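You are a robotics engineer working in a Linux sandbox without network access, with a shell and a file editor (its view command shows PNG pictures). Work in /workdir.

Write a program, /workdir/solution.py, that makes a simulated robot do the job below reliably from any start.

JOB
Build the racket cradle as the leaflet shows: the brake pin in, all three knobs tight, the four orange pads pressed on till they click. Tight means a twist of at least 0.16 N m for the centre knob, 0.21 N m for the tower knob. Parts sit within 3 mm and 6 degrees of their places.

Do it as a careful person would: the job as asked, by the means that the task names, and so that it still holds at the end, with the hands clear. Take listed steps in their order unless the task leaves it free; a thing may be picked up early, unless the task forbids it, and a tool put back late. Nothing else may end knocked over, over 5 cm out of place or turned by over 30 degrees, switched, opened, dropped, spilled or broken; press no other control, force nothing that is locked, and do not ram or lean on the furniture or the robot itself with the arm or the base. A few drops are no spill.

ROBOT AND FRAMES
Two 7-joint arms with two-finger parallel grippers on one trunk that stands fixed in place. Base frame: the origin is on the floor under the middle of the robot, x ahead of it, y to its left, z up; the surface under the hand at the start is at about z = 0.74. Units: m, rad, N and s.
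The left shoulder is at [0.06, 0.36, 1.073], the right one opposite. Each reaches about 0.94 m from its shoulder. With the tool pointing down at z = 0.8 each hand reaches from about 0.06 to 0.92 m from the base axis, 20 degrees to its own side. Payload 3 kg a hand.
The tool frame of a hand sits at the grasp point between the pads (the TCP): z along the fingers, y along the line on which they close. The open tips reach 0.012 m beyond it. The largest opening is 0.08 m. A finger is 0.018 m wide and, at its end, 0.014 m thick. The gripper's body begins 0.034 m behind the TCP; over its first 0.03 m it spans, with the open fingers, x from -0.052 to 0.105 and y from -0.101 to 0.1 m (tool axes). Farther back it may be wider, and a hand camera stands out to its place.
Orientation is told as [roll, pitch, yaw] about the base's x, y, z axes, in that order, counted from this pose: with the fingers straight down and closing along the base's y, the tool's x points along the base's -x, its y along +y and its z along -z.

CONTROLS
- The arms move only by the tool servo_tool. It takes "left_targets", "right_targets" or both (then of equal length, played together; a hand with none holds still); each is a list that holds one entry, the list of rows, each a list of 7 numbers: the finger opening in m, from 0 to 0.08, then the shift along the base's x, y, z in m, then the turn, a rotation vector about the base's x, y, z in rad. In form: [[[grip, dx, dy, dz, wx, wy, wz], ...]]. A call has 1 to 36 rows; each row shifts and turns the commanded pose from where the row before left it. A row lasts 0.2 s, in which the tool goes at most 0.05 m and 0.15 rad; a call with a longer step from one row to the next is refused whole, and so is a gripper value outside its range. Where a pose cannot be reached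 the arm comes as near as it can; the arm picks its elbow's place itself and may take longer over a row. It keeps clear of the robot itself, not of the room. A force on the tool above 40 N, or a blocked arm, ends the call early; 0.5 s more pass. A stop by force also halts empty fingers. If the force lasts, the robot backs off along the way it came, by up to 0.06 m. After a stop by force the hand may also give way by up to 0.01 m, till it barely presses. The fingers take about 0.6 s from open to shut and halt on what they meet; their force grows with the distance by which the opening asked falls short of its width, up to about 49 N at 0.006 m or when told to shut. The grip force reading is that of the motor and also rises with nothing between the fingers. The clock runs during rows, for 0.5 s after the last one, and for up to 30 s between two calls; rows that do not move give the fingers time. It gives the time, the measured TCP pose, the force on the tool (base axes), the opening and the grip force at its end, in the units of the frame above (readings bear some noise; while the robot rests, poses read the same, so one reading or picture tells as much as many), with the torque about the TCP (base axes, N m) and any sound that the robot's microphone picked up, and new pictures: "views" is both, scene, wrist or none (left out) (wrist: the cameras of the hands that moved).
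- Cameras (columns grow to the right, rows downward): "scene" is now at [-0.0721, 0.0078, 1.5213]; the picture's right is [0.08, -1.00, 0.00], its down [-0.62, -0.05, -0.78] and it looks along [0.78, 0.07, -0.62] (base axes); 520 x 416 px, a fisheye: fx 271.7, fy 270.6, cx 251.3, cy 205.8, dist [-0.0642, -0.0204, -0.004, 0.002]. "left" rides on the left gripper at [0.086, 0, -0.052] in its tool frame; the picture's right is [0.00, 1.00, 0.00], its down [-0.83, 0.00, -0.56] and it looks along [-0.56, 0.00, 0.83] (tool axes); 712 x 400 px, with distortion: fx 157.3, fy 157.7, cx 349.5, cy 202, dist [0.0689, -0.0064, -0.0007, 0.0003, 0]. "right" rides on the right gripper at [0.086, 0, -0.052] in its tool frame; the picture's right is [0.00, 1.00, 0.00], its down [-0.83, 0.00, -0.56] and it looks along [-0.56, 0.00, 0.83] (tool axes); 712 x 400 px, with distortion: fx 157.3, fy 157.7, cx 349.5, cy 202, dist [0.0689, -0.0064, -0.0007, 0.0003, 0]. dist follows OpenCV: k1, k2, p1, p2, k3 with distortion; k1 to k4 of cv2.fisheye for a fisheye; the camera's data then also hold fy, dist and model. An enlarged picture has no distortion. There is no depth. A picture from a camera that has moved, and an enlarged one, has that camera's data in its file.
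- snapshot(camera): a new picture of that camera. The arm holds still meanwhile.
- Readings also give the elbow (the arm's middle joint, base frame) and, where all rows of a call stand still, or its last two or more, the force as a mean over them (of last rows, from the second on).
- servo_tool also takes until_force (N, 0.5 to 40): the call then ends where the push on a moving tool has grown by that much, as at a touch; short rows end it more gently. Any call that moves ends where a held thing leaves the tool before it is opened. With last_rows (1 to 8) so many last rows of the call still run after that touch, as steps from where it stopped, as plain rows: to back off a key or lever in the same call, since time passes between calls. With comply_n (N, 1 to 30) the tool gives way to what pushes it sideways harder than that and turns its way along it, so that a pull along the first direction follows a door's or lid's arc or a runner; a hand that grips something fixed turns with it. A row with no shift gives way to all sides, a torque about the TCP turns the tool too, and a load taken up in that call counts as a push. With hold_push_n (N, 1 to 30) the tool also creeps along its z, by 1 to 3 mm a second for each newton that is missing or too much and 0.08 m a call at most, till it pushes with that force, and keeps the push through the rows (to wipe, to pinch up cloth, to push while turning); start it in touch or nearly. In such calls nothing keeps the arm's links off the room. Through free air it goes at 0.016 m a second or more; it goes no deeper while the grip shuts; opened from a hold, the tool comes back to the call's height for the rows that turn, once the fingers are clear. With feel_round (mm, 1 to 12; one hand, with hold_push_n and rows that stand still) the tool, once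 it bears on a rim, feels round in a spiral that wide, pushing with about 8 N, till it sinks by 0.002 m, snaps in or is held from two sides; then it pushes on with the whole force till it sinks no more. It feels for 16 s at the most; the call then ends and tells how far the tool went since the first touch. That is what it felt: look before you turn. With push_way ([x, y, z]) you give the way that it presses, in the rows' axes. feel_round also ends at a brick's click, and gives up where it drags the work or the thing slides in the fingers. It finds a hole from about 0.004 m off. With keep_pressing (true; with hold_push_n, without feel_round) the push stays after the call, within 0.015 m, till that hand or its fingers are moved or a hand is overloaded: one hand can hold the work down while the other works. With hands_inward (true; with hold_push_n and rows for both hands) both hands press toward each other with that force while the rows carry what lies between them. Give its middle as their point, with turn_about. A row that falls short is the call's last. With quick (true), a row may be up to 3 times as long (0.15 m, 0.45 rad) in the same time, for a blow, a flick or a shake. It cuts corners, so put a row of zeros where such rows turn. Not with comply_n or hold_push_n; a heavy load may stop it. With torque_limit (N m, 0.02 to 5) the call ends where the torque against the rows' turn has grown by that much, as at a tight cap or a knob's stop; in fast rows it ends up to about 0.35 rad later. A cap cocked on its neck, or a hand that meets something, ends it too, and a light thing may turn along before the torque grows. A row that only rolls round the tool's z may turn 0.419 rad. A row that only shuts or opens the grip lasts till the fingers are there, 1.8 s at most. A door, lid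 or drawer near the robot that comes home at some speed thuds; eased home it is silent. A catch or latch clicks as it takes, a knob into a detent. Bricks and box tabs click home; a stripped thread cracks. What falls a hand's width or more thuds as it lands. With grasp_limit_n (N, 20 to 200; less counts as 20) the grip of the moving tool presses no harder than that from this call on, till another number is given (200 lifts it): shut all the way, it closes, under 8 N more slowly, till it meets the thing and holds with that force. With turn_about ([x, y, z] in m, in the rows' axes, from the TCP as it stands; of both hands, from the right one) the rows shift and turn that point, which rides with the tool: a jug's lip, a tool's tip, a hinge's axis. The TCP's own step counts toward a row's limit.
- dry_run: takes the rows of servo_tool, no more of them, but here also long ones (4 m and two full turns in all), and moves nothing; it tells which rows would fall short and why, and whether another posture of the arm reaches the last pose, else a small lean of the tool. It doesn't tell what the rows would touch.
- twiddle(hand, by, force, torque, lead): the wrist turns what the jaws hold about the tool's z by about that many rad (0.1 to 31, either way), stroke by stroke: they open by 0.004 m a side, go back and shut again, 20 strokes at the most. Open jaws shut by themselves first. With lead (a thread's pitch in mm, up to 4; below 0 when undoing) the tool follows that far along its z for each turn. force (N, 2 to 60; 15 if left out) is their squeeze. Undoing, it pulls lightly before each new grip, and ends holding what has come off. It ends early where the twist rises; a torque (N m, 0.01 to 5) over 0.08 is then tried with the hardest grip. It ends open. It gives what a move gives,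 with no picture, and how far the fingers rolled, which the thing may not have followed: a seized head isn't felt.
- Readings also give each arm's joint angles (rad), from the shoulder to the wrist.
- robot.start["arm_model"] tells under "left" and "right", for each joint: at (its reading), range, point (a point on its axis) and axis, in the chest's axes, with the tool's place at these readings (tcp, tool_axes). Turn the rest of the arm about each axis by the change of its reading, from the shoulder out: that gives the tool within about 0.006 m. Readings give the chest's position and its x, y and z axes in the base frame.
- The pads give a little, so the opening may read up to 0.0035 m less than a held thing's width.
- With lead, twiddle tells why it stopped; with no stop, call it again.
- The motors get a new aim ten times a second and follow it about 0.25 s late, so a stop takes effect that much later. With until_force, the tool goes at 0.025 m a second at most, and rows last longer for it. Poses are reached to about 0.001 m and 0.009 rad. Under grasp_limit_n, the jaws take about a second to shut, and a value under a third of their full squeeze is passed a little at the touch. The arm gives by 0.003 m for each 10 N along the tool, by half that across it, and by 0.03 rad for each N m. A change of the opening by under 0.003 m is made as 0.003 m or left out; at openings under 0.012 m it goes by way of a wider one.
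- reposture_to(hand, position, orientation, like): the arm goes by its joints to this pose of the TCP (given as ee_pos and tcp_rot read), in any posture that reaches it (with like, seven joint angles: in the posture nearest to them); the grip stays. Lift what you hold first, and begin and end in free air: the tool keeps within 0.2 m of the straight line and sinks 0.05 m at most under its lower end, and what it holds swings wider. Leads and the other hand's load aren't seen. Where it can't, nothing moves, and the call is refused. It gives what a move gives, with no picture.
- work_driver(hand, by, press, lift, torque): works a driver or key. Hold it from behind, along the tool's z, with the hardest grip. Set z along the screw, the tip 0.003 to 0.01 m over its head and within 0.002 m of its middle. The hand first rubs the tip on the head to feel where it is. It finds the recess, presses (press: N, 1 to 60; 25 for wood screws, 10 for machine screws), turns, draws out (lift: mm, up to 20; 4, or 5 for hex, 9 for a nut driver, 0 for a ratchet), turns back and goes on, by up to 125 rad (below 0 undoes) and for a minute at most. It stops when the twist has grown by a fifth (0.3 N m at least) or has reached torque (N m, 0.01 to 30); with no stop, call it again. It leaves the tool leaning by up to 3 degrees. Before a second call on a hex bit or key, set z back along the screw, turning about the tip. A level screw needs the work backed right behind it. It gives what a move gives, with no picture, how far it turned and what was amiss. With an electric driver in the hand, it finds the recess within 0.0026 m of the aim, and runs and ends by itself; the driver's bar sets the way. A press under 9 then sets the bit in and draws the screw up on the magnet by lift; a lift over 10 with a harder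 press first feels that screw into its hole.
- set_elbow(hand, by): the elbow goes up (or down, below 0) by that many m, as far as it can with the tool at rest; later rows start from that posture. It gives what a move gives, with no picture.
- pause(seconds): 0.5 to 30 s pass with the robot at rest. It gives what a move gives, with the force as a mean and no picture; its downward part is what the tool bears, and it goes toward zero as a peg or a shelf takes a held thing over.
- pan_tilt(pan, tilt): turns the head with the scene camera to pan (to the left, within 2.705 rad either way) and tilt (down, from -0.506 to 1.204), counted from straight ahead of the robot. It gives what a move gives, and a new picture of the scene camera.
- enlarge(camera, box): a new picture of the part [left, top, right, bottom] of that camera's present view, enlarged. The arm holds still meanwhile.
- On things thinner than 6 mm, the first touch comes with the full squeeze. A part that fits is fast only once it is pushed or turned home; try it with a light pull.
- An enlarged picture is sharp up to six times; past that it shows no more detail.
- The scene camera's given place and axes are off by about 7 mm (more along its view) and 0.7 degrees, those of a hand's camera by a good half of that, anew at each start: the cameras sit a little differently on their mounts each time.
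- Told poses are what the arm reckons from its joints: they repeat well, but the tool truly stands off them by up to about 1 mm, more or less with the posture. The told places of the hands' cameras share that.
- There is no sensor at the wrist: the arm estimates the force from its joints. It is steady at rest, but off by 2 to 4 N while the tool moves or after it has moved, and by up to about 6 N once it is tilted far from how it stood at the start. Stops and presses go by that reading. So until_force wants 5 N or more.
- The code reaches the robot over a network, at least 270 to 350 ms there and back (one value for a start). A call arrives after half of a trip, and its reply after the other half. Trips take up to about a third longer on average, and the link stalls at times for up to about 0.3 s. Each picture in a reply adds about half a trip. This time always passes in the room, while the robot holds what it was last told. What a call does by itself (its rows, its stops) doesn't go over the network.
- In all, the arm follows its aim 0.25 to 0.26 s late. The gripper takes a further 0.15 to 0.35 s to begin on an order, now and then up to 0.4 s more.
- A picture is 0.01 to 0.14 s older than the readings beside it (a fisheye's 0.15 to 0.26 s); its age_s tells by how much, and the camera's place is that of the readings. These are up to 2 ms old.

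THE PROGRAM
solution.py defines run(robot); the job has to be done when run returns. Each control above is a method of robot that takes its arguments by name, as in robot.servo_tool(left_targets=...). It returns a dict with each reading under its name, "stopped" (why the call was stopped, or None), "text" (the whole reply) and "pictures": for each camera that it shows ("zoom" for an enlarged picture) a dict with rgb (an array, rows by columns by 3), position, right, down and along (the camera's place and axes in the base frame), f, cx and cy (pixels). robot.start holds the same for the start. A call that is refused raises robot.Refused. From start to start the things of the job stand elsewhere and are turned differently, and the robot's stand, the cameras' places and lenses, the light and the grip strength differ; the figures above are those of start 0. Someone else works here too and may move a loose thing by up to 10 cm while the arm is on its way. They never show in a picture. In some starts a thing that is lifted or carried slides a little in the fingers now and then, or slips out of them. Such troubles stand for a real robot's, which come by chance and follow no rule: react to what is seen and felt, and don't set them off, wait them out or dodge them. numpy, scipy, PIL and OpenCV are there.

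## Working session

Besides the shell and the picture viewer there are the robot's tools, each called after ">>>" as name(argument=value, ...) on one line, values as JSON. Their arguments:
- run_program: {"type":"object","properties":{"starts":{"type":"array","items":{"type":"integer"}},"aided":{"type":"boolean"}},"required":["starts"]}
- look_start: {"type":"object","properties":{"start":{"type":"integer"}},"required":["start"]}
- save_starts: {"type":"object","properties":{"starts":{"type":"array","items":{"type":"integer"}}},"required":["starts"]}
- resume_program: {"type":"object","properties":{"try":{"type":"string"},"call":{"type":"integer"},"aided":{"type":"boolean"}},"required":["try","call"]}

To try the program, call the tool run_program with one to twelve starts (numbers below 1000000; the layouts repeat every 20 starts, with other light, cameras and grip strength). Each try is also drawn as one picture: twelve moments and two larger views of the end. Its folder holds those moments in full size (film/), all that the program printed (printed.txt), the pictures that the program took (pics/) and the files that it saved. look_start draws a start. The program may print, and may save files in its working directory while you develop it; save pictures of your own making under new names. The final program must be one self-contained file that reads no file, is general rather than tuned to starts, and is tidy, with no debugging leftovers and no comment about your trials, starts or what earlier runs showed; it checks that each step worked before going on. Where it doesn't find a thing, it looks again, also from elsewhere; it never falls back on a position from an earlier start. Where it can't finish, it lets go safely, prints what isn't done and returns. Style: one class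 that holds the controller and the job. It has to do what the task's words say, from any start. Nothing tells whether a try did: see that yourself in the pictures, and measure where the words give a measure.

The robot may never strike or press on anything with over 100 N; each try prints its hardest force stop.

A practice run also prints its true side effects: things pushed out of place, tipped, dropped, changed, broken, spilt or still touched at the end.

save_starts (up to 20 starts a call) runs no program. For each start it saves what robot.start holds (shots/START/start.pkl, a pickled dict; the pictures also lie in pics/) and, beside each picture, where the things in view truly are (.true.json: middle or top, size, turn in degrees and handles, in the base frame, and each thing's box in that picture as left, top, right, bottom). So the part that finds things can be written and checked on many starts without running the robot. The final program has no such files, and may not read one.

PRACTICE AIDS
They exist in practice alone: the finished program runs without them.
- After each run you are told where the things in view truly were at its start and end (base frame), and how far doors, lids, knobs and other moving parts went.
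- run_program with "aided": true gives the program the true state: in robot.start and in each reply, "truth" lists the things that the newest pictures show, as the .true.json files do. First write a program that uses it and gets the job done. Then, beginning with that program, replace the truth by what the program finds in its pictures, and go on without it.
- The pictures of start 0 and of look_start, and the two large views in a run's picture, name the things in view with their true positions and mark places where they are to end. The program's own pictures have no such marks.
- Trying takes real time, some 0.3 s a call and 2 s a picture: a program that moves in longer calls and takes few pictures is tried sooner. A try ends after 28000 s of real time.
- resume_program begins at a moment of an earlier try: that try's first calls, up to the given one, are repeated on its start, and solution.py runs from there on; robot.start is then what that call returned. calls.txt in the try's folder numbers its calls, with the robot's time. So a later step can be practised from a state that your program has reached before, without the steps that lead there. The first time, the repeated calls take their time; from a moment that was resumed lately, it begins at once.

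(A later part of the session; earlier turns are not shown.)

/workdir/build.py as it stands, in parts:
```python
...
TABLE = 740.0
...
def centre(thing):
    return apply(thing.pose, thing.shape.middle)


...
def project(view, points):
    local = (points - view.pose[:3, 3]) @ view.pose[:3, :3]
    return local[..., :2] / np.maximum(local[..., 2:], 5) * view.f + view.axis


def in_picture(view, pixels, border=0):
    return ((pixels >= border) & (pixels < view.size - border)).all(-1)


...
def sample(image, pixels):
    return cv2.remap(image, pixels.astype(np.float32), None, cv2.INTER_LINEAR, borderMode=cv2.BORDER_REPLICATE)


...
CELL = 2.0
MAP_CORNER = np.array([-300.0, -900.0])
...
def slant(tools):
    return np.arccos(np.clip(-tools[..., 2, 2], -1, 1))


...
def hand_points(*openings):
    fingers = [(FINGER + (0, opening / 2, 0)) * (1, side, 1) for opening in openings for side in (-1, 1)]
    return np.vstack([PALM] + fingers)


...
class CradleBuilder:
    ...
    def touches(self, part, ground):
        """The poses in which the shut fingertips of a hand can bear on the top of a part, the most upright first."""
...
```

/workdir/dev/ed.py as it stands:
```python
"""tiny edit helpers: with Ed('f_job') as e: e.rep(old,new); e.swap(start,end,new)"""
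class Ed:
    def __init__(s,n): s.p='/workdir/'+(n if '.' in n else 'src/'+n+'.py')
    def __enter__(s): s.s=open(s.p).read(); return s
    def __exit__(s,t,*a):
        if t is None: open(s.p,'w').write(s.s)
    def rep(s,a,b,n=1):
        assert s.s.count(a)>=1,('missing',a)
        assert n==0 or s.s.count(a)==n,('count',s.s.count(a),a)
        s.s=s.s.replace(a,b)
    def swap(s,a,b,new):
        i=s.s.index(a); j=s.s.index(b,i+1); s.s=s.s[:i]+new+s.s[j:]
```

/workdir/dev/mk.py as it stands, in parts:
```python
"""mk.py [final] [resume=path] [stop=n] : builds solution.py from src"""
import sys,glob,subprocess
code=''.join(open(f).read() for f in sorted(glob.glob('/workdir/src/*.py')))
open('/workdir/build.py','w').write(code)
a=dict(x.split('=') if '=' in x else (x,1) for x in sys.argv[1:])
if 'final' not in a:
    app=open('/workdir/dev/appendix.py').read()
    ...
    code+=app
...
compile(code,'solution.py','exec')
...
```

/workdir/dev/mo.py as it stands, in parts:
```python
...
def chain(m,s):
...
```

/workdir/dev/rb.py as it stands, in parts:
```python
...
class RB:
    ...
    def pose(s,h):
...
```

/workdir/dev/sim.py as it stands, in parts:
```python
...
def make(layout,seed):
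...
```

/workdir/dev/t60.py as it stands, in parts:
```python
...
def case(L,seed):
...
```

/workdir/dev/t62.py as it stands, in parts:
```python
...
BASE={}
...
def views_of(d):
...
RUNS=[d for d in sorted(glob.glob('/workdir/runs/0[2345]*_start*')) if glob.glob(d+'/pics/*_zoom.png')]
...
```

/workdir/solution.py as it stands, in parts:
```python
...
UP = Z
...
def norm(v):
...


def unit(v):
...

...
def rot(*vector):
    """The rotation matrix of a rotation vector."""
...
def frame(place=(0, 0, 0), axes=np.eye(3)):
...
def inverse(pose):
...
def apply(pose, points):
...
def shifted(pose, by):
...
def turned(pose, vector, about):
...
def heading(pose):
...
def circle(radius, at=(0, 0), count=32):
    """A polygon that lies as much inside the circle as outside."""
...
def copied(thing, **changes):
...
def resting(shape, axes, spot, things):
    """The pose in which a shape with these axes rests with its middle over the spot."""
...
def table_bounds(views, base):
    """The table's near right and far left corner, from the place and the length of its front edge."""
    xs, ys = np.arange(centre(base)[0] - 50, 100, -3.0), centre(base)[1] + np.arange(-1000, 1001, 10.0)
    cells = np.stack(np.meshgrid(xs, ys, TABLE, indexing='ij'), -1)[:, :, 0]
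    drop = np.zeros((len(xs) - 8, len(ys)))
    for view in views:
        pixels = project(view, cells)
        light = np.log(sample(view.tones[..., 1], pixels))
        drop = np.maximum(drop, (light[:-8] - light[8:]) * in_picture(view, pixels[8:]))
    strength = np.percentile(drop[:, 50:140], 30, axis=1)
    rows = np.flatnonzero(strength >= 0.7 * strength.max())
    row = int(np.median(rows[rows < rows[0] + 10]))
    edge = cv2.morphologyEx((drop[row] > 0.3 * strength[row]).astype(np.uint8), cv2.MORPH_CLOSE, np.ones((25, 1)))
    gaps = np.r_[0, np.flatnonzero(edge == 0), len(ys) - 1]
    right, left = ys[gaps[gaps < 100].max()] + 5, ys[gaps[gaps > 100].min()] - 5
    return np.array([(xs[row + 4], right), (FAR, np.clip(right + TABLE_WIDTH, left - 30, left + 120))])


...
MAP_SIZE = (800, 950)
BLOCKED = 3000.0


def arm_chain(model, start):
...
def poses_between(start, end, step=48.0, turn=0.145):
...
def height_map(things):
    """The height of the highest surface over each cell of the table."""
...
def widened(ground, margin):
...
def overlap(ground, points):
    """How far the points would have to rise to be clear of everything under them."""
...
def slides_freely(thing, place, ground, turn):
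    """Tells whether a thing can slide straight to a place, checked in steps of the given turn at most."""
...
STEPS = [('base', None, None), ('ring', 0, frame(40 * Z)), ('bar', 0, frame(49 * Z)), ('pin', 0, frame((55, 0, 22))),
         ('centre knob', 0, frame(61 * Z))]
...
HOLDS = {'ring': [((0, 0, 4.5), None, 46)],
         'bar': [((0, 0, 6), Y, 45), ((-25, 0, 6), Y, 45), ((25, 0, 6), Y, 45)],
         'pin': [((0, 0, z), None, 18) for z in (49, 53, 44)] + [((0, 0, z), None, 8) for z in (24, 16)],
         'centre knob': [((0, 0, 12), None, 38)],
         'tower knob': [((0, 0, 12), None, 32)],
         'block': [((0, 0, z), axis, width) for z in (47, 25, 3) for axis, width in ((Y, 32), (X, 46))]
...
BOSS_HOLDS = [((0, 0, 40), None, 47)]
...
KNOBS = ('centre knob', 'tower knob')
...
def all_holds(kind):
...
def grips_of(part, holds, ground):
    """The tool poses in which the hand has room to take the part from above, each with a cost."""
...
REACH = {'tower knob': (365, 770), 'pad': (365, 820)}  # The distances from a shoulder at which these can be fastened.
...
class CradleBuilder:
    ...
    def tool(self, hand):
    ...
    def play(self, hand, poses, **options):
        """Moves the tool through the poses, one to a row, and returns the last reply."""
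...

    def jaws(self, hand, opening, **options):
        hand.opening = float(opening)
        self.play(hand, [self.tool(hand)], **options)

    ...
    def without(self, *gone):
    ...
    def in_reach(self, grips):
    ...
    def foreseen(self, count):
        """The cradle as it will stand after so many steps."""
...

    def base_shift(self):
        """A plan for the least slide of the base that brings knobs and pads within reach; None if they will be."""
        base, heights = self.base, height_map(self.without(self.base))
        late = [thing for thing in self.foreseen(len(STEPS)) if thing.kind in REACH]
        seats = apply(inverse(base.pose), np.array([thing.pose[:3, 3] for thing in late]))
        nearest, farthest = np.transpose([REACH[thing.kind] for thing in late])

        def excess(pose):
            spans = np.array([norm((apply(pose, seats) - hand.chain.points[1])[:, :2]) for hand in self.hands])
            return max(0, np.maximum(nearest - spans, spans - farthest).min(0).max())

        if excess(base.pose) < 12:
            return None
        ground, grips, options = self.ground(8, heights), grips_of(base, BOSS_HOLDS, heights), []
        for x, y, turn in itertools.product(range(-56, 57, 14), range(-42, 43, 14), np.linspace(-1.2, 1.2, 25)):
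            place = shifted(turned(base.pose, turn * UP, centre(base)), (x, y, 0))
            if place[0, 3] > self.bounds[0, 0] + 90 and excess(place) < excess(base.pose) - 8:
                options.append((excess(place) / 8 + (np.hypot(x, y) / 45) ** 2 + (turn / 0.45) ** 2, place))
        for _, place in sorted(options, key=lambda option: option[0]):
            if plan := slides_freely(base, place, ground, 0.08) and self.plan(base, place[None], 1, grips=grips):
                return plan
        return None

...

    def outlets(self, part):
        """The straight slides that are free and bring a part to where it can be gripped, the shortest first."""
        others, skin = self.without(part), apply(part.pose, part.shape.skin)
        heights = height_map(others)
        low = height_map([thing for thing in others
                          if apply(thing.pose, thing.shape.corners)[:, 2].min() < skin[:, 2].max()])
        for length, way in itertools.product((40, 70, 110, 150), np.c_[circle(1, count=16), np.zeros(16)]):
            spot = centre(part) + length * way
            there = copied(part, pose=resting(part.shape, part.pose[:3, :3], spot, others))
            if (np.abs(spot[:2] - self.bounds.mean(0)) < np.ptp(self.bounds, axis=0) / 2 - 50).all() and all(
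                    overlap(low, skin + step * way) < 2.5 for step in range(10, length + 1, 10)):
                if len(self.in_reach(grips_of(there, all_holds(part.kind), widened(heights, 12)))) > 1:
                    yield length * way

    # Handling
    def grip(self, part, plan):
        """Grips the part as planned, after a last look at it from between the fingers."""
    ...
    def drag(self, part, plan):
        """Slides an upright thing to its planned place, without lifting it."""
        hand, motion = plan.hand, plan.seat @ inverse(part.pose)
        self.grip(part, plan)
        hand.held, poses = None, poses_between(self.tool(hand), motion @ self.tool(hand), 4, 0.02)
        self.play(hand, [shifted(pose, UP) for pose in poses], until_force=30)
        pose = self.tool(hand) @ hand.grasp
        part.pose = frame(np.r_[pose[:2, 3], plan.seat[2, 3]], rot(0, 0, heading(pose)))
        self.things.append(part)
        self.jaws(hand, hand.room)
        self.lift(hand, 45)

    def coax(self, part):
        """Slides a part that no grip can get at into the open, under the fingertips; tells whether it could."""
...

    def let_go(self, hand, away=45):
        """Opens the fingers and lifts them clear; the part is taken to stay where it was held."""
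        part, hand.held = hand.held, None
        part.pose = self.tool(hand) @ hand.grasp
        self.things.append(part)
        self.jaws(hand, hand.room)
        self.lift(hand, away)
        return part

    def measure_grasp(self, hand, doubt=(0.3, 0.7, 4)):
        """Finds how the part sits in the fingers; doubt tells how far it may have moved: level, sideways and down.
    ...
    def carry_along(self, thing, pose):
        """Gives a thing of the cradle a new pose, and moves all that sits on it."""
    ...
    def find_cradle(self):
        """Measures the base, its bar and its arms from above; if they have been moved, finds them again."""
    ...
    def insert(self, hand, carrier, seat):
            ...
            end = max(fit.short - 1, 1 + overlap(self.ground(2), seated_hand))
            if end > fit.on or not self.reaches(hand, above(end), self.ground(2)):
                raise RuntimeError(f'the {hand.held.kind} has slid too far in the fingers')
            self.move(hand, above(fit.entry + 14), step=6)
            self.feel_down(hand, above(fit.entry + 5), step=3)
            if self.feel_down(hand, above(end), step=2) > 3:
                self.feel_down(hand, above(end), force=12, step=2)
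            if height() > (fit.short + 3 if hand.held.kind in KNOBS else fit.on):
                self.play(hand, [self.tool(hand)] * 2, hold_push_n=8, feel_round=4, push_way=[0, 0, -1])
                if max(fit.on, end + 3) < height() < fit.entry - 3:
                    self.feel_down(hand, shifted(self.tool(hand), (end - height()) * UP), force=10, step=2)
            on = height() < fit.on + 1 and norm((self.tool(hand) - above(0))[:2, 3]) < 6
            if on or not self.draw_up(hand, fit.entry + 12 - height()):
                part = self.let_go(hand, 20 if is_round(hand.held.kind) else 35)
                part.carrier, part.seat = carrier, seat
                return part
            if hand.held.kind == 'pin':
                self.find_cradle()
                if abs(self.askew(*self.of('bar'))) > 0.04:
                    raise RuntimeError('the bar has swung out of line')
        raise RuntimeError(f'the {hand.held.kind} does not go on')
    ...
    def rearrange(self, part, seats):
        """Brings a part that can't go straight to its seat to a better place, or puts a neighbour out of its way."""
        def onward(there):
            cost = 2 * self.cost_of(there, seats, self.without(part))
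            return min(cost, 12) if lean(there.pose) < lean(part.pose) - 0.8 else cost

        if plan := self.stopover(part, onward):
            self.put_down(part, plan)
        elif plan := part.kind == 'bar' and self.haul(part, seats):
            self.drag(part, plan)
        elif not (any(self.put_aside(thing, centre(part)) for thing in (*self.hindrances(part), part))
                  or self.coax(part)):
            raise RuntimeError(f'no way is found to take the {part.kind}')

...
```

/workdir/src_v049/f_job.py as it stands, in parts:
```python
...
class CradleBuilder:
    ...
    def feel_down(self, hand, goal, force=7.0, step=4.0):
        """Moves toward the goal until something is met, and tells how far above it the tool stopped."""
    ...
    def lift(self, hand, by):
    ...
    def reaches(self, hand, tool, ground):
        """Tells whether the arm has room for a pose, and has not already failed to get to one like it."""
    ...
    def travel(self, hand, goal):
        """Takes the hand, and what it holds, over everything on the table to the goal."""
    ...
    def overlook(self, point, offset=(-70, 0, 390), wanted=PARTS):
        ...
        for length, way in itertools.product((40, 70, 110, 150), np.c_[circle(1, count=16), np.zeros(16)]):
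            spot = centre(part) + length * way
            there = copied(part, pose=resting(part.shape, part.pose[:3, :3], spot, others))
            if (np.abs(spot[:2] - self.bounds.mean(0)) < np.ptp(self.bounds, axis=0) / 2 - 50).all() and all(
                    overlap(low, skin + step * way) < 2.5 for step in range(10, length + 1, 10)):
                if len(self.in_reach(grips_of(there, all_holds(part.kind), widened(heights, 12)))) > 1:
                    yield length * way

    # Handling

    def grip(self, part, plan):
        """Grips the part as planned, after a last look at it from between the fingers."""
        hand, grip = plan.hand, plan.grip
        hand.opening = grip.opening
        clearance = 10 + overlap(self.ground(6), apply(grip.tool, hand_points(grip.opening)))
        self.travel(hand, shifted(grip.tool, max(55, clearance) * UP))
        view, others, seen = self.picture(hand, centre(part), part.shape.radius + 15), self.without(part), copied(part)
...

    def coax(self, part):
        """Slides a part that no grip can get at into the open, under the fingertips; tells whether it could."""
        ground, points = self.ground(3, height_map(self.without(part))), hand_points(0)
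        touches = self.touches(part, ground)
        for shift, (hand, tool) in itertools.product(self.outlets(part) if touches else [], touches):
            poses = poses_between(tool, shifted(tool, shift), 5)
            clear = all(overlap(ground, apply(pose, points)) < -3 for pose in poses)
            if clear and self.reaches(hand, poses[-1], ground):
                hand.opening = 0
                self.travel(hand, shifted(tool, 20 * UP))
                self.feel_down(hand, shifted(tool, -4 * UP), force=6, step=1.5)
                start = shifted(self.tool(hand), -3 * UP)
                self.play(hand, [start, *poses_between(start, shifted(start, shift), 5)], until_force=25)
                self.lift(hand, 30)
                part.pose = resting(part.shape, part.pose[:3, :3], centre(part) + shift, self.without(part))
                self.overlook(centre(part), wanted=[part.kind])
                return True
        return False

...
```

```bash
cd /workdir; export OMP_NUM_THREADS=1 OPENBLAS_NUM_THREADS=1; cat > /tmp/t63.py <<'E'
__name__='x'
exec(open('/workdir/dev/t62.py').read())
def prof(views, base):
    xs, ys = np.arange(centre(base)[0] - 50, 100, -3.0), centre(base)[1] + np.arange(-1000, 1001, 10.0)
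    cells = np.stack(np.meshgrid(xs, ys, TABLE, indexing='ij'), -1)[:, :, 0]
    drop = np.zeros((len(xs) - 8, len(ys)))
    for view in views:
        pixels = project(view, cells)
        light = np.log(sample(view.tones[..., 1], pixels))
        drop = np.maximum(drop, (light[:-8] - light[8:]) * in_picture(view, pixels[8:]))
    strength = np.percentile(drop[:, 50:140], 30, axis=1)
    rows = np.flatnonzero(strength >= 0.7 * strength.max())
    row = int(np.median(rows[rows < rows[0] + 10]))
    return xs,ys,drop,strength,row
def ends(ys,line,s,k=.3):
    edge = cv2.morphologyEx((line > k * s).astype(np.uint8), cv2.MORPH_CLOSE, np.ones((25, 1)))
    gaps = np.r_[0, np.flatnonzero(edge == 0), len(ys) - 1]
    return ys[gaps[gaps < 100].max()] + 5, ys[gaps[gaps > 100].min()] - 5
P=[]
for d in RUNS:
    V=views_of(d); s=int(d.split('start')[1])
    if V: P.append((s,prof(V,BASE[s%20])))
for s,(xs,ys,drop,st,row) in P:
    if s==175:
        print(xs[row+4],st[row]); i=np.searchsorted(ys,-560)
        print(ys[i:i+22].round().astype(int)); print((drop[row-6:row+7,i:i+22]/st[row]*10).astype(int))
for w,k in ((0,.3),(2,.3),(3,.3),(3,.4),(4,.4),(4,.5)):
    E=collections.defaultdict(list)
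    for s,(xs,ys,drop,st,row) in P: E[s%20].append((s,*ends(ys,drop[max(0,row-w):row+w+1].max(0),st[row],k)))
    r=np.array([(e[0],e[1]-np.median([x[1] for x in E[L]]),e[2]-np.median([x[1] for x in E[L]])-1330) for L in E for e in E[L]])
    print(w,k,'right',np.percentile(r[:,1],[0,2,50,98,100]).round(),'left',np.percentile(r[:,2],[0,2,10,50,90,98,100]).round())
E
python /tmp/t63.py
```

```text
384.4259294305126 0.7818874001502991
[-559 -549 -539 -529 -519 -509 -499 -489 -479 -469 -459 -449 -439 -429
 -419 -409 -399 -389 -379 -369 -359 -349]
[[0 0 0 0 0 2 6 6 6 6 6 6 5 6 6 6 6 6 6 6 6 6]
 [0 0 0 0 0 2 6 6 6 6 6 6 5 6 6 6 6 6 6 6 6 6]
 [0 0 0 0 0 2 6 6 6 6 6 6 5 6 6 6 6 6 6 6 6 6]
 [0 0 0 0 0 1 6 6 6 6 6 6 5 6 6 6 6 6 6 6 6 6]
 [0 0 0 0 0 0 5 5 5 5 5 5 4 5 5 5 5 5 5 5 6 6]
 [0 0 0 0 0 0 2 2 2 1 2 1 1 2 2 2 2 3 4 5 6 6]
 [0 0 0 0 0 0 0 1 1 0 0 0 1 1 1 2 2 3 4 5 6 6]
 [0 0 0 0 0 0 0 1 1 0 0 0 0 1 1 1 2 3 4 5 6 6]
 [0 0 0 0 0 0 0 1 0 0 0 0 0 0 1 1 2 3 4 5 6 6]
 [0 0 0 0 0 0 0 0 0 0 0 0 0 0 0 1 2 3 4 4 5 5]
 [0 0 0 0 0 0 0 0 0 0 0 0 0 0 0 0 0 0 1 2 3 3]
 [0 0 0 0 0 0 0 0 0 0 0 0 0 0 0 0 0 0 0 0 0 0]
 [0 0 0 0 0 0 0 0 0 0 0 0 0 0 0 0 0 0 0 0 0 0]]
0 0.3 right [-20. -13.   0.  13. 105.] left [-240.  -81.  -30.    0.   20.   30.   40.]
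2 0.3 right [-20. -10.   0.  10.  20.] left [-30. -20. -10.  10.  20.  30.  40.]
3 0.3 right [-20. -10.   0.  10.  10.] left [-20. -10. -10.  10.  20.  30.  40.]
3 0.4 right [-20. -10.   0.  20.  30.] left [-145.  -30.  -20.    0.   20.   30.   40.]
4 0.4 right [-20. -10.   0.  10.  30.] left [-145.  -30.  -20.    0.   20.   30.   40.]
4 0.5 right [-20. -20.   0.  15.  30.] left [-155. -145.  -40.  -20.   10.   20.   30.]
```

```bash
cd /workdir; export OMP_NUM_THREADS=1 OPENBLAS_NUM_THREADS=1
python - <<'E'
exec(open('/workdir/dev/ed.py').read())
with Ed('d_finding') as e:
    e.rep("""    edge = cv2.morphologyEx((drop[row] > 0.3 * strength[row]).astype(np.uint8), cv2.MORPH_CLOSE, np.ones((25, 1)))
""","""    edge = drop[max(0, row - 3):row + 4].max(0) > 0.3 * strength[row]
    edge = cv2.morphologyEx(edge.astype(np.uint8), cv2.MORPH_CLOSE, np.ones((25, 1)))
""")
with Ed('e_reach') as e:
    e.rep("""BLOCKED = 3000.0
""","""BLOCKED = 3000.0
SLIDES = [length * way for length in (40, 70, 110, 150) for way in np.c_[circle(1, count=16), np.zeros(16)]]
""")
with Ed('f_job') as e:
    e.rep('''    def jaws(self, hand, opening, **options):
''','''    def ease(self, hand):
        """Gives way to a sideways load, so that the hand doesn't spring aside when it lets go."""
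        for _ in range(4):
            load = np.array(self.readings[f'{hand.name}_force']) * (1, 1, 0)
            if norm(load) > 7:
                self.play(hand, [shifted(self.tool(hand), 0.25 * load)])

    def jaws(self, hand, opening, **options):
''')
    e.rep('''    def base_shift(self):
        """A plan for the least slide of the base that brings knobs and pads within reach; None if they will be."""
        base, heights = self.base, height_map(self.without(self.base))
        late = [thing for thing in self.foreseen(len(STEPS)) if thing.kind in REACH]
        seats = apply(inverse(base.pose), np.array([thing.pose[:3, 3] for thing in late]))
        nearest, farthest = np.transpose([REACH[thing.kind] for thing in late])

        def excess(pose):
            spans = np.array([norm((apply(pose, seats) - hand.chain.points[1])[:, :2]) for hand in self.hands])
            return max(0, np.maximum(nearest - spans, spans - farthest).min(0).max())

        if excess(base.pose) < 12:
            return None
        ground, grips, options = self.ground(8, heights), grips_of(base, BOSS_HOLDS, heights), []
        for x, y, turn in itertools.product(range(-56, 57, 14), range(-42, 43, 14), np.linspace(-1.2, 1.2, 25)):
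            place = shifted(turned(base.pose, turn * UP, centre(base)), (x, y, 0))
            if place[0, 3] > self.bounds[0, 0] + 90 and excess(place) < excess(base.pose) - 8:
                options.append((excess(place) / 8 + (np.hypot(x, y) / 45) ** 2 + (turn / 0.45) ** 2, place))
''','''    def excess(self, place):
        """How far the knobs and pads still to come would be out of reach, with the base at a place on the table."""
        late = [thing for thing in self.foreseen(len(STEPS))[len(self.cradle):] if thing.kind in REACH]
        seats = apply(place @ inverse(self.base.pose), np.array([thing.pose[:3, 3] for thing in late]))
        nearest, farthest = np.transpose([REACH[thing.kind] for thing in late])
        spans = np.array([norm((seats - hand.chain.points[1])[:, :2]) for hand in self.hands])
        overhang = place[0, 3] < self.bounds[0, 0] + 90
        return max(BLOCKED * overhang, np.maximum(nearest - spans, spans - farthest).min(0).max())

    def base_shift(self):
        """A plan for the least slide of the base that brings knobs and pads within reach; None if they will be."""
        base, heights, now = self.base, height_map(self.without(self.base)), self.excess(self.base.pose)
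        if now < 12:
            return None
        ground, grips, options = self.ground(8, heights), grips_of(base, BOSS_HOLDS, heights), []
        for x, y, turn in itertools.product(range(-56, 57, 14), range(-42, 43, 14), np.linspace(-1.2, 1.2, 25)):
            place = shifted(turned(base.pose, turn * UP, centre(base)), (x, y, 0))
            if (excess := self.excess(place)) < now - 8:
                options.append((excess / 8 + (np.hypot(x, y) / 45) ** 2 + (turn / 0.45) ** 2, place))
''')
E
cat > /tmp/t64.py <<'E'
import sys; sys.argv=['x']
__name__='x'
exec(open('/workdir/dev/sim.py').read())
for L in range(20):
    c=make(L,0); print(L, round(c.base.pose[0,3]-c.bounds[0,0]), round(c.excess(c.base.pose)),end=' | ')
E
python dev/mk.py >/dev/null; cp dev/final_v049.py solution.py; python /tmp/t64.py
```

```text
0 148 0 | 1 137 0 | 2 159 0 | 3 229 0 | 4 152 0 | 5 137 0 | 6 138 0 | 7 131 0 | 8 168 0 | 9 129 0 | 10 144 0 | 11 158 0 | 12 189 0 | 13 169 0 | 14 130 0 | 15 144 0 | 16 211 0 | 17 172 0 | 18 132 0 | 19 207 0 | 
```

```bash
cd /workdir; export OMP_NUM_THREADS=1 OPENBLAS_NUM_THREADS=1; python - <<'E'
exec(open('/workdir/dev/ed.py').read())
with Ed('f_job') as e:
    e.rep('''    def outlets(self, part):
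''','''    def lies_open(self, part, heights):
        """Tells whether a part can be gripped with room to spare."""
        return len(self.in_reach(grips_of(part, all_holds(part.kind), widened(heights, 12)))) > 1

    def outlets(self, part):
''')
    e.rep('''        for length, way in itertools.product((40, 70, 110, 150), np.c_[circle(1, count=16), np.zeros(16)]):
            spot = centre(part) + length * way
            there = copied(part, pose=resting(part.shape, part.pose[:3, :3], spot, others))
            if (np.abs(spot[:2] - self.bounds.mean(0)) < np.ptp(self.bounds, axis=0) / 2 - 50).all() and all(
                    overlap(low, skin + step * way) < 2.5 for step in range(10, length + 1, 10)):
                if len(self.in_reach(grips_of(there, all_holds(part.kind), widened(heights, 12)))) > 1:
                    yield length * way
''','''        for shift in SLIDES:
            spot = centre(part) + shift
            there = copied(part, pose=resting(part.shape, part.pose[:3, :3], spot, others))
            if ((np.abs(spot[:2] - self.bounds.mean(0)) < np.ptp(self.bounds, axis=0) / 2 - 50).all()
                    and all(overlap(low, skin + step * unit(shift)) < 2.5 for step in range(10, int(norm(shift)) + 2, 10))
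                    and self.lies_open(there, heights)):
                yield shift

    def cradle_shift(self, part, knob):
        """A plan for the least slide of the cradle, held by a knob, that lays a part open; None if there is none."""
        rest, limit = self.without(*self.cradle), max(12, self.excess(self.base.pose))
        ground = self.ground(4, height_map(rest))
        grips = self.in_reach(grips_of(knob, HOLDS[knob.kind], height_map(self.without(knob))))
        for shift in SLIDES:
            moved = [copied(thing, pose=shifted(thing.pose, shift)) for thing in self.cradle]
            if (self.excess(moved[0].pose) <= limit
                    and all(slides_freely(thing, there.pose, ground, 1) for thing, there in zip(self.cradle, moved))
                    and self.lies_open(part, height_map(moved + self.without(part, *self.cradle)))):
                if plan := self.plan(knob, shifted(knob.pose, shift)[None], 1, rest, grips):
                    return plan
        return None
''')
    e.rep('''        """Slides an upright thing to its planned place, without lifting it."""
        hand, motion = plan.hand, plan.seat @ inverse(part.pose)
        self.grip(part, plan)
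        hand.held, poses = None, poses_between(self.tool(hand), motion @ self.tool(hand), 4, 0.02)
        self.play(hand, [shifted(pose, UP) for pose in poses], until_force=30)
        pose = self.tool(hand) @ hand.grasp
        part.pose = frame(np.r_[pose[:2, 3], plan.seat[2, 3]], rot(0, 0, heading(pose)))
        self.things.append(part)
''','''        """Slides an upright thing to its planned place, without lifting it; a knob takes the whole cradle along."""
        hand, motion = plan.hand, plan.seat @ inverse(part.pose)
        self.grip(part, plan)
        hand.held, poses = None, poses_between(self.tool(hand), motion @ self.tool(hand), 4, 0.02)
        self.things.append(part)
        self.play(hand, [shifted(pose, UP) for pose in poses], until_force=34)
        self.ease(hand)
        pose = self.tool(hand) @ hand.grasp
        if part.kind in KNOBS:
            self.carry_along(self.base, shifted(self.base.pose, (pose - part.pose)[:3, 3] * (1, 1, 0)))
        else:
            part.pose = frame(np.r_[pose[:2, 3], plan.seat[2, 3]], rot(0, 0, heading(pose)))
''')
    e.rep('''    def let_go(self, hand, away=45):
''','''    def uncover(self, part):
        """Slides the cradle by its centre knob away from a part that it shuts in; tells whether it could."""
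        knob = next((thing for thing in self.cradle if thing.kind == 'centre knob'), None)
        plan = knob and self.cradle_shift(part, knob)
        if plan:
            self.drag(knob, plan)
            self.find_cradle()
        return bool(plan)

    def let_go(self, hand, away=45):
''')
    e.rep('''                  or self.coax(part)):
''','''                  or self.coax(part) or self.uncover(part)):
''')
    e.rep('''hold_push_n=8, feel_round=4, push_way=[0, 0, -1])
''','''hold_push_n=8, feel_round=4, push_way=[0, 0, -1])
                self.ease(hand)
                if hand.held.kind in KNOBS:
                    self.measure_grasp(hand)
''')
E
python dev/mk.py >/dev/null; cp dev/final_v049.py solution.py; grep -n "class Fake" -A28 dev/t12.py | grep -n "force" ; time timeout 560 python dev/t60.py 0/0,8/0,10/0,16/0,18/0,3/1,8/1,9/1,3/2,9/2,12/2,13/2,9/3,10/3,11/3,19/3,1/4,18/4,19/4
```

```text
0/0 ok (516.6 20.7 752.0 | yaw 114.6 lean 90.0) base [-111.   86.] lf [-263.  -50.] far 557 cpu15 puts101 {'coax0': 2, 'uncover0': 1, 'no way is found to t': 1, 'uncover1': 1}
8/0 ok (386.5 66.3 767.0 | yaw 69.8 lean 180.0) base [-57.  76.] lf [-353.   51.] far 439 cpu12 puts101 {'coax0': 1, 'uncover1': 1}
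10/0 ok (339.8 121.5 752.0 | yaw -175.5 lean 90.0) base [  -2. -108.] lf [-383. -175.] far 358 cpu2 puts100 {'coax0': 1, 'uncover1': 1}
16/0 ok (680.7 -25.0 752.0 | yaw -109.7 lean 90.0) base [152. -58.] lf [-244. -130.] far 696 cpu5 puts101 {'coax0': 1, 'uncover1': 1}
18/0 FAIL (814.8 104.4 752.0 | yaw -58.0 lean 90.0) base [ 215. -156.] lf [-53.   7.] far 807 cpu10 puts0 {'coax0': 2, 'uncover0': 2, 'no way is found to t': 2}
3/1 FAIL (717.1 223.0 761.4 | yaw -14.6 lean 0.0) base [-51.  47.] lf [-181.   56.] far 671 cpu35 puts0 {'coax0': 2, 'uncover0': 2, 'no way is found to t': 2}
8/1 FAIL (704.9 126.7 752.0 | yaw 126.5 lean 90.0) base [279.  58.] lf [-28. 135.] far 693 cpu7 puts0 {'coax0': 2, 'uncover0': 2, 'no way is found to t': 2}
9/1 FAIL (472.2 -28.1 773.5 | yaw -124.1 lean 90.0) base [ 51. -57.] lf [-376.    3.] far 525 cpu4 puts0 {'coax0': 2, 'uncover0': 2, 'no way is found to t': 2}
3/2 FAIL (912.2 -73.4 740.0 | yaw -41.8 lean 0.0) base [236. 256.] lf [  21. -235.] far 899 cpu27 puts0 {'coax0': 2, 'uncover0': 2, 'no way is found to t': 2}
9/2 ok (399.8 -47.7 767.0 | yaw 11.4 lean 180.0) base [  79. -118.] lf [-440.  -18.] far 461 cpu11 puts101 {'coax0': 1, 'uncover1': 1}
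12/2 FAIL (591.1 105.3 773.4 | yaw -91.1 lean 90.0) base [-25.  52.] lf [-335.  -17.] far 576 cpu7 puts0 {'coax0': 2, 'uncover0': 2, 'no way is found to t': 2}
13/2 ok (866.2 189.3 740.0 | yaw 17.9 lean 0.0) base [-171.  112.] lf [-153.    3.] far 823 cpu14 puts100 {'coax0': 1, 'uncover1': 1}
9/3 FAIL (398.0 -144.6 752.0 | yaw 74.3 lean 90.0) base [ 179. -105.] lf [-440. -119.] far 409 cpu6 puts0 {'coax0': 2, 'uncover0': 2, 'no way is found to t': 2}
10/3 ok (349.7 155.9 752.0 | yaw 5.8 lean 90.0) base [ -15. -101.] lf [-373. -166.] far 363 cpu4 puts100 {'coax0': 1, 'uncover1': 1}
11/3 ok (501.4 164.3 740.0 | yaw 29.7 lean 0.0) base [-55. -79.] lf [-416.  -31.] far 482 cpu13 puts100 {'coax0': 1, 'uncover1': 1}
19/3 FAIL (600.8 126.4 788.4 | yaw 130.7 lean 180.0) base [-76. -45.] lf [-231.  -88.] far 589 cpu25 puts0 {'coax0': 2, 'uncover0': 2, 'no way is found to t': 2}
1/4 FAIL (482.7 395.5 752.0 | yaw -32.1 lean 90.0) base [263. -85.] lf [-433.  204.] far 416 cpu8 puts0 {'coax0': 2, 'uncover0': 2, 'no way is found to t': 2}
18/4 ok (487.6 251.8 752.0 | yaw 48.6 lean 90.0) base [-42.  93.] lf [-348.  207.] far 453 cpu11 puts101 {'coax0': 1, 'uncover1': 1}
19/4 ok (625.0 211.5 740.0 | yaw 179.9 lean 0.0) base [  7. -76.] lf [-205.   -4.] far 584 cpu13 puts100 {'coax0': 1, 'uncover1': 1}
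10 19
real	2m0.288s
user	3m34.142s
sys	0m16.504s
```

```bash
cd /workdir; export OMP_NUM_THREADS=1 OPENBLAS_NUM_THREADS=1; cat > /tmp/t65.py <<'E'
import sys; sys.argv=['x']
exec(open('/workdir/dev/t60.py').read())
ims=[]
for a in ((18,0),(8,1),(9,3),(1,4),(0,0)):
    c,p=case(*a); rest=c.without(*c.cradle); ground=c.ground(4,height_map(rest)); R=[]
    for sh in SLIDES:
        moved=[copied(t,pose=shifted(t.pose,sh)) for t in c.cradle]; H=height_map(moved+c.without(p,*c.cradle))
        e=c.excess(moved[0].pose); f=all(slides_freely(t,m.pose,ground,1) for t,m in zip(c.cradle,moved))
        if not f: R.append('b'); continue
        g=len(c.in_reach(grips_of(p,all_holds('pad'),widened(H,12)))); g2=len(c.in_reach(grips_of(p,all_holds('pad'),widened(H,4))))
        R.append(('E' if e>=BLOCKED else 'e' if e>12 else '')+'%d/%d'%(g,g2))
    print(a,'grips without cradle',len(c.in_reach(grips_of(p,all_holds('pad'),widened(height_map(c.without(p,*c.cradle)),12)))),len(c.in_reach(grips_of(p,all_holds('pad'),height_map(c.without(p,*c.cradle))))))
    for i in range(4): print('  ',' '.join(R[16*i:16*i+16]))
    H=height_map(c.things); im=cv2.applyColorMap(np.clip((H-740)**.5*16,0,255).astype(np.uint8),cv2.COLORMAP_TURBO)
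    q=((centre(p)[:2]-MAP_CORNER)/CELL).astype(int); cv2.circle(im,(int(q[1]),int(q[0])),10,(255,255,255),1)
    x=int((c.bounds[0,0]+300)/2); im[x]=255
    ims.append(im[250:680,250:760][::-1,::-1])
ims.append(ims[0]*0)
cv2.imwrite('/tmp/a.png',np.vstack([np.hstack(ims[:3]),np.hstack(ims[3:])]))
E
python /tmp/t65.py
```

```text
(18, 0) grips without cradle 0 0
   0/0 0/0 0/0 0/0 0/0 0/0 0/0 0/0 0/0 0/0 0/0 0/0 0/0 0/0 0/0 0/0
   0/0 0/0 0/0 0/0 0/0 0/0 E0/0 E0/0 E0/0 E0/0 E0/0 0/0 0/0 0/0 0/0 0/0
   0/0 0/0 0/0 b b b E0/0 E0/0 E0/0 E0/0 E0/0 E0/0 0/0 0/0 0/0 0/0
   b b b b b b b E0/0 E0/0 E0/0 E0/0 E0/0 0/0 0/0 0/0 b
(8, 1) grips without cradle 0 0
   0/0 0/0 0/0 0/0 0/0 0/0 0/0 0/0 0/0 0/0 0/0 0/0 0/0 0/0 0/0 0/0
   0/0 0/0 0/0 0/0 0/0 0/0 0/0 0/0 0/0 0/0 0/0 0/0 b 0/0 0/0 0/0
   b 0/0 0/0 0/0 0/0 0/0 E0/0 E0/0 E0/0 E0/0 b b b b b 0/0
   b b 0/0 0/0 0/0 0/0 E0/0 E0/0 E0/0 E0/0 b b b b b b
(9, 3) grips without cradle 0 11
   0/4 0/2 0/4 0/4 0/0 0/0 0/0 0/0 0/0 0/0 b b b b b 0/4
   0/4 0/4 0/4 0/4 0/4 0/2 E0/0 E0/0 E0/0 b b b b b b b
   0/4 0/4 0/4 0/4 0/4 E0/4 E0/0 E0/0 E0/0 b b b b b b b
   0/4 0/4 0/4 0/4 0/4 E0/4 E0/0 E0/0 E0/0 b b b b b b b
(1, 4) grips without cradle 0 0
   0/0 0/0 0/0 0/0 0/0 0/0 0/0 0/0 0/0 0/0 0/0 0/0 0/0 0/0 0/0 0/0
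   0/0 0/0 0/0 0/0 0/0 0/0 0/0 E0/0 E0/0 E0/0 0/0 0/0 0/0 0/0 0/0 0/0
   0/0 0/0 0/0 0/0 b 0/0 E0/0 E0/0 E0/0 E0/0 E0/0 0/0 b 0/0 0/0 0/0
   e0/0 0/0 b b b b E0/0 E0/0 E0/0 E0/0 b b b b b e0/0
(0, 0) grips without cradle 4 4
   0/0 0/0 0/0 0/0 0/0 0/0 0/0 0/0 0/0 0/0 b b b b b 0/0
   0/0 0/0 0/4 b b b b E2/4 E0/0 E0/0 b b b b b b
   0/0 0/0 b b b b b E4/4 E0/2 E0/0 b b b b b b
   0/3 b b b b b b E4/4 E4/4 E0/2 b b b b b b
```

View /tmp/a.png

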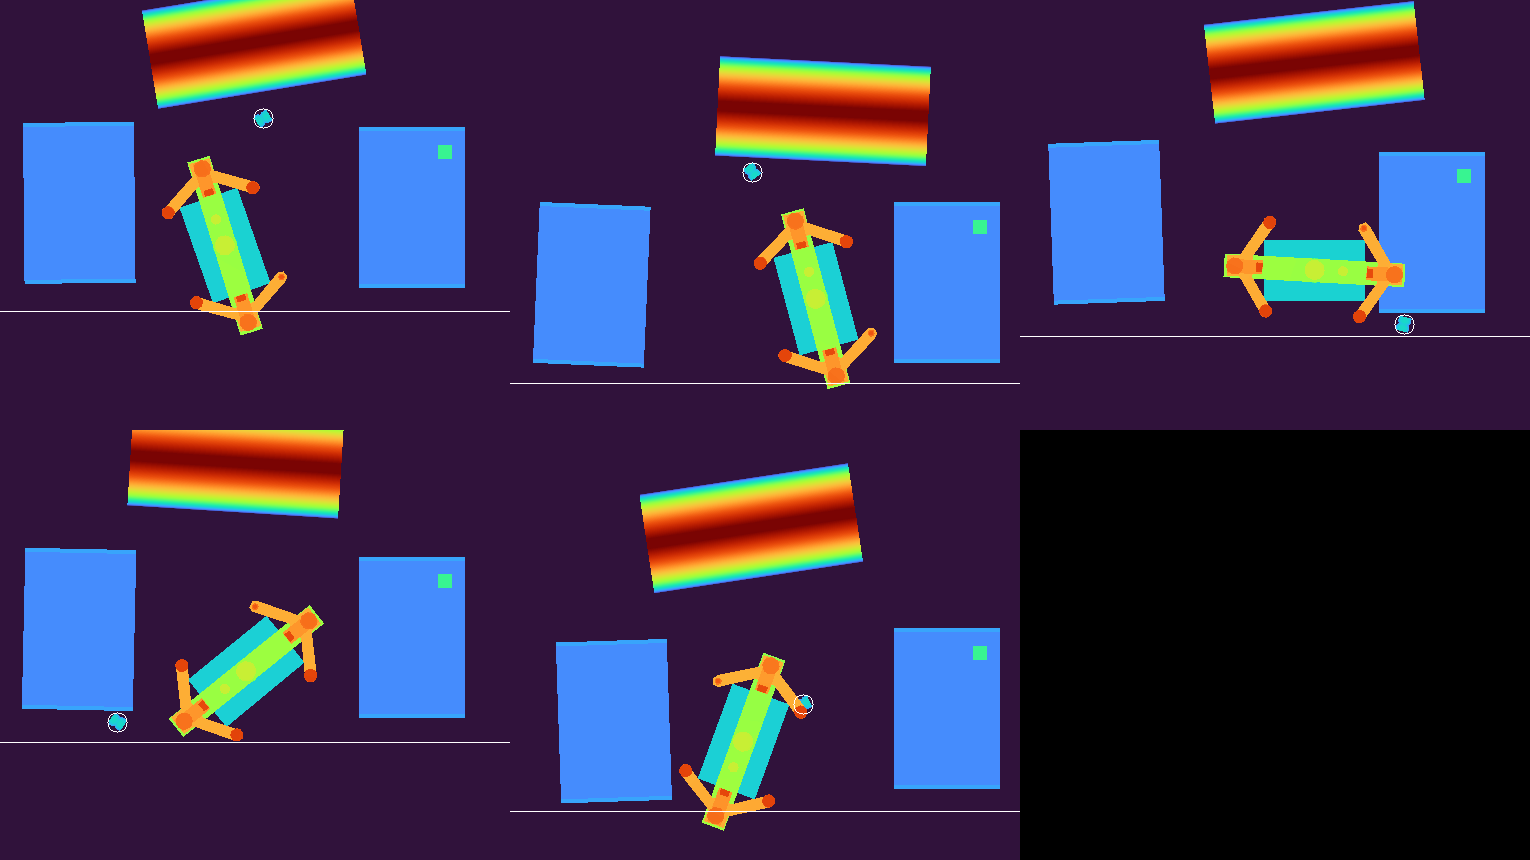

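```bash
cd /workdir; export OMP_NUM_THREADS=1 OPENBLAS_NUM_THREADS=1; cat > /tmp/t66.py <<'E'
import sys; sys.argv=['x']
exec(open('/workdir/dev/t60.py').read())
for a in ((18,0),(8,1),(9,3),(1,4),(9,1),(12,2),(3,1)):
    c,p=case(*a); g=c.ground(3,height_map(c.without(p))); pts=hand_points(0)
    T=c.touches(p,g); O=list(c.outlets(p))
    print(a,'touches',len(T),sorted({(h.name[0],round(float(np.degrees(slant(t)))),int(np.degrees(np.arctan2(t[1,0],t[0,0])))) for h,t in T})[:8],'outlets',[o[:2].round().tolist() for o in O][:8])
    others=c.without(p); H=height_map(others); skin=apply(p.pose,p.shape.skin)
    low=height_map([t for t in others if apply(t.pose,t.shape.corners)[:,2].min()<skin[:,2].max()])
    R=[]
    for sh in SLIDES:
        spot=centre(p)+sh; there=copied(p,pose=resting(p.shape,p.pose[:3,:3],spot,others))
        if not (np.abs(spot[:2]-c.bounds.mean(0))<np.ptp(c.bounds,axis=0)/2-50).all(): R.append('B'); continue
        if not all(overlap(low,skin+s*unit(sh))<2.5 for s in range(10,int(norm(sh))+2,10)): R.append('b'); continue
        R.append('%d/%d'%tuple(len(c.in_reach(grips_of(there,all_holds('pad'),widened(H,m)))) for m in (12,4)))
    for i in range(4): print('  ',' '.join(R[16*i:16*i+16]))
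E
python /tmp/t66.py; grep -n "^ALL_ROUND" src/*.py
```

```text
(18, 0) touches 0 [] outlets [[-0.0, -71.0], [-103.0, -43.0], [-79.0, -79.0], [-43.0, -103.0], [-0.0, -111.0], [-140.0, -58.0], [-107.0, -107.0], [-58.0, -140.0]]
   0/0 0/0 0/0 0/0 0/0 0/0 0/0 0/0 0/0 0/0 0/0 0/0 0/3 0/1 0/0 0/0
   b b b 0/0 0/0 0/0 0/0 0/0 0/0 0/0 0/0 0/4 4/4 1/1 b b
   b b b b 0/0 0/0 0/0 0/0 0/0 5/7 10/12 6/6 3/4 0/0 b b
   b b b b 0/0 0/0 0/0 b 0/0 11/21 26/35 33/33 3/4 0/0 b b
(8, 1) touches 0 [] outlets [[-16.0, 37.0], [-27.0, 66.0], [-50.0, 50.0], [0.0, 111.0], [-43.0, 103.0], [-79.0, 79.0], [-103.0, 43.0], [-111.0, 0.0]]
   b b b 0/0 0/0 2/3 1/2 0/1 0/0 0/0 0/0 0/0 0/0 b b b
   b b b b 0/0 7/13 8/8 0/8 0/2 0/0 0/0 0/0 0/0 b b b
   b b b b 5/6 19/24 19/25 11/13 3/9 0/0 0/0 0/0 0/0 b b b
   b b b b 8/8 33/44 33/36 16/20 0/0 0/0 0/0 0/0 0/0 b b b
(9, 3) touches 71 [('l', 0, -150), ('l', 0, -135), ('l', 20, -165), ('l', 40, -90), ('l', 40, 0), ('l', 40, 15), ('l', 40, 29), ('l', 40, 44)] outlets []
   b b b B B B B B B B B B B B b b
   b b b b B B B B B B B B B b b b
   b b b b B B B B B B B B B b b b
   b b b b B B B B B B B B B b b b
(1, 4) touches 181 [('l', 0, -150), ('l', 0, -135), ('l', 0, -120), ('l', 0, -105), ('l', 0, 0), ('l', 0, 29), ('l', 0, 44), ('l', 0, 59)] outlets []
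   b b b b B B B B B B B B B b b b
   b b b b B B B B B B B B B b b b
   b b b b B B B B B B B B B b b b
   b b b b B B B B B B B B B b b b
(9, 1) touches 7 [('l', 20, -90), ('r', 20, -90), ('r', 20, -75)] outlets []
   b b b 0/0 0/0 0/0 B B B B B 0/0 0/0 0/0 0/0 b
   b b b b 0/0 B B B B B B B 0/0 0/0 0/0 b
   b b b b 0/0 B B B B B B B 0/0 0/0 0/0 b
   b b b b 0/0 B B B B B B B 0/2 0/0 0/0 b
(12, 2) touches 14 [('l', 0, 0), ('l', 0, 15), ('l', 20, -150), ('l', 20, 59), ('r', 0, 0), ('r', 0, 15), ('r', 20, -150), ('r', 20, 59)] outlets [[0.0, 111.0], [-43.0, 103.0], [-79.0, 79.0], [58.0, 140.0], [0.0, 152.0], [-58.0, 140.0]]
   b 0/0 0/0 0/0 0/0 0/0 0/0 0/0 0/0 0/0 0/0 0/0 0/0 b b b
   b 0/0 0/0 0/0 0/0 0/0 0/1 0/0 0/0 0/0 0/0 0/0 0/0 b b b
   b 0/0 0/0 0/6 8/11 7/13 3/4 B B B 0/0 0/0 0/0 b b b
   b 0/0 0/0 10/20 34/42 42/45 B B B B B 0/0 0/0 b b b
(3, 1) touches 6 [('l', 20, 75), ('l', 20, 89)] outlets [[58.0, 140.0], [140.0, -58.0]]
   0/0 0/0 0/0 0/0 0/0 0/0 0/0 0/0 0/0 b b b 0/0 0/0 0/0 0/0
   0/0 0/0 0/0 0/0 0/0 0/0 0/0 0/0 0/0 b b b 0/0 0/0 0/2 0/0
   0/0 0/0 0/0 0/3 0/0 0/0 0/0 0/0 0/0 b b b 0/0 0/0 0/7 0/6
   0/0 0/0 0/2 36/44 0/6 0/0 0/0 0/0 0/22 b b b 0/0 0/0 0/0 2/4
src/a_geometry.py:27:ALL_ROUND = np.arange(24) * np.pi / 12
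```

```bash
cd /workdir; export OMP_NUM_THREADS=1 OPENBLAS_NUM_THREADS=1; python - <<'E'
exec(open('/workdir/dev/ed.py').read())
s=open('/workdir/src/f_job.py').read()
a=s.index('    def lies_open('); b=s.index('    # Handling')
new='''    def lies_open(self, part, heights, room):
        """Tells whether a part can be gripped with so much room to spare."""
        return len(self.in_reach(grips_of(part, all_holds(part.kind), widened(heights, room)))) > 1

    def outlets(self, part):
        """The free, straight slides that bring a part off the base or to where it can be gripped, shortest first."""
        others, skin = self.without(part), apply(part.pose, part.shape.skin)
        heights = height_map(others)
        low = height_map([thing for thing in others
                          if apply(thing.pose, thing.shape.corners)[:, 2].min() < skin[:, 2].max()])
        for shift in SLIDES:
            spot, steps = centre(part) + shift, np.arange(10, norm(shift) + 1, 10)
            there = copied(part, pose=resting(part.shape, part.pose[:3, :3], spot, others))
            if ((np.abs(spot[:2] - self.bounds.mean(0)) < np.ptp(self.bounds, axis=0) / 2 - 50).all()
                    and all(overlap(low, skin + step * unit(shift)) < 2.5 for step in steps)
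                    and (centre(there)[2] < spot[2] - 15 or self.lies_open(there, heights, 12))):
                yield shift

    def fingertip_slide(self, part):
        """A hand, its pose on top of a part, and the shift by which it can slide that to an outlet; or None."""
        ground, points = self.ground(3, height_map(self.without(part))), hand_points(0)
        touches = self.touches(part, ground)
        for shift, (hand, tool) in itertools.product(self.outlets(part) if touches else [], touches):
            poses = poses_between(tool, shifted(tool, shift), 5)
            clear = all(overlap(ground, apply(pose, points)) < -3 for pose in poses)
            if clear and self.reaches(hand, poses[-1], ground):
                return hand, tool, shift
        return None

    def cradle_shift(self, part, knob):
        """A plan for the least slide of the cradle, held by a knob, that lets a hand get at a part; or None."""
        rest, start, limit = self.without(*self.cradle), self.base.pose, max(12, self.excess(self.base.pose))
        ground = self.ground(4, height_map(rest))
        grips = self.in_reach(grips_of(knob, HOLDS[knob.kind], height_map(self.without(knob))))
        for shift in SLIDES:
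            if (self.excess(shifted(start, shift)) <= limit
                    and all(slides_freely(thing, shifted(thing.pose, shift), ground, 1) for thing in self.cradle)
                    and (plan := self.plan(knob, shifted(knob.pose, shift)[None], 1, rest, grips))):
                self.carry_along(self.base, shifted(start, shift))
                helps = self.lies_open(part, height_map(self.without(part)), 6) or self.fingertip_slide(part)
                self.carry_along(self.base, start)
                if helps:
                    return plan
        return None

'''
s=s[:a]+new+s[b:]
a=s.index('    def coax('); b=s.index('    def uncover(')
new='''    def coax(self, part):
        """Slides a part that no grip can get at into the open, under the fingertips; tells whether it could."""
        if not (way := self.fingertip_slide(part)):
            return False
        hand, tool, shift = way
        hand.opening = 0
        self.travel(hand, shifted(tool, 20 * UP))
        self.feel_down(hand, shifted(tool, -4 * UP), force=6, step=1.5)
        start = shifted(self.tool(hand), -3 * UP)
        self.play(hand, [start, *poses_between(start, shifted(start, shift), 5)], until_force=25)
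        self.lift(hand, 30)
        part.pose = resting(part.shape, part.pose[:3, :3], centre(part) + shift, self.without(part))
        self.overlook(centre(part), wanted=[part.kind])
        return True

'''
s=s[:a]+new+s[b:]
open('/workdir/src/f_job.py','w').write(s)
E
python dev/mk.py >/dev/null; cp dev/final_v049.py solution.py; time timeout 560 python dev/t60.py 0/0,18/0,3/1,8/1,9/1,12/2,9/3,19/3,1/4,3/2
```

```text
0/0 ok (516.6 20.7 752.0 | yaw 114.6 lean 90.0) base [-111.   86.] lf [-263.  -50.] far 557 cpu22 puts101 {'coax0': 1, 'uncover1': 1, 'coax1': 1}
18/0 ok (814.8 104.4 752.0 | yaw -58.0 lean 90.0) base [ 215. -156.] lf [-53.   7.] far 807 cpu17 puts101 {'coax0': 1, 'uncover1': 1, 'coax1': 1}
3/1 FAIL (717.1 223.0 761.4 | yaw -14.6 lean 0.0) base [-51.  47.] lf [-181.   56.] far 671 cpu21 puts0 {'coax0': 2, 'uncover0': 2, 'no way is found to t': 2}
8/1 ok (704.9 126.7 752.0 | yaw 126.5 lean 90.0) base [279.  58.] lf [-28. 135.] far 693 cpu16 puts101 {'coax0': 1, 'uncover1': 1, 'coax1': 1}
9/1 FAIL (472.2 -28.1 773.5 | yaw -124.1 lean 90.0) base [ 51. -57.] lf [-376.    3.] far 525 cpu5 puts0 {'coax0': 2, 'uncover0': 2, 'no way is found to t': 2}
12/2 FAIL (591.1 105.3 773.4 | yaw -91.1 lean 90.0) base [-25.  52.] lf [-335.  -17.] far 576 cpu10 puts0 {'coax1': 1, 'the left arm finds n': 1, 'the right arm finds ': 1}
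9/3 ok (398.0 -144.6 752.0 | yaw 74.3 lean 90.0) base [ 179. -105.] lf [-440. -119.] far 409 cpu10 puts100 {'coax0': 1, 'uncover1': 1}
19/3 FAIL (600.8 126.4 788.4 | yaw 130.7 lean 180.0) base [-76. -45.] lf [-231.  -88.] far 589 cpu14 puts0 {'coax0': 2, 'uncover0': 2, 'no way is found to t': 2}
1/4 FAIL (482.7 395.5 752.0 | yaw -32.1 lean 90.0) base [263. -85.] lf [-433.  204.] far 416 cpu57 puts0 {'coax0': 2, 'uncover0': 2, 'no way is found to t': 2}
3/2 FAIL (912.2 -73.4 740.0 | yaw -41.8 lean 0.0) base [236. 256.] lf [  21. -235.] far 899 cpu52 puts0 {'coax0': 2, 'uncover0': 2, 'no way is found to t': 2}
4 10
real	1m58.171s
user	3m31.643s
sys	0m14.301s
```

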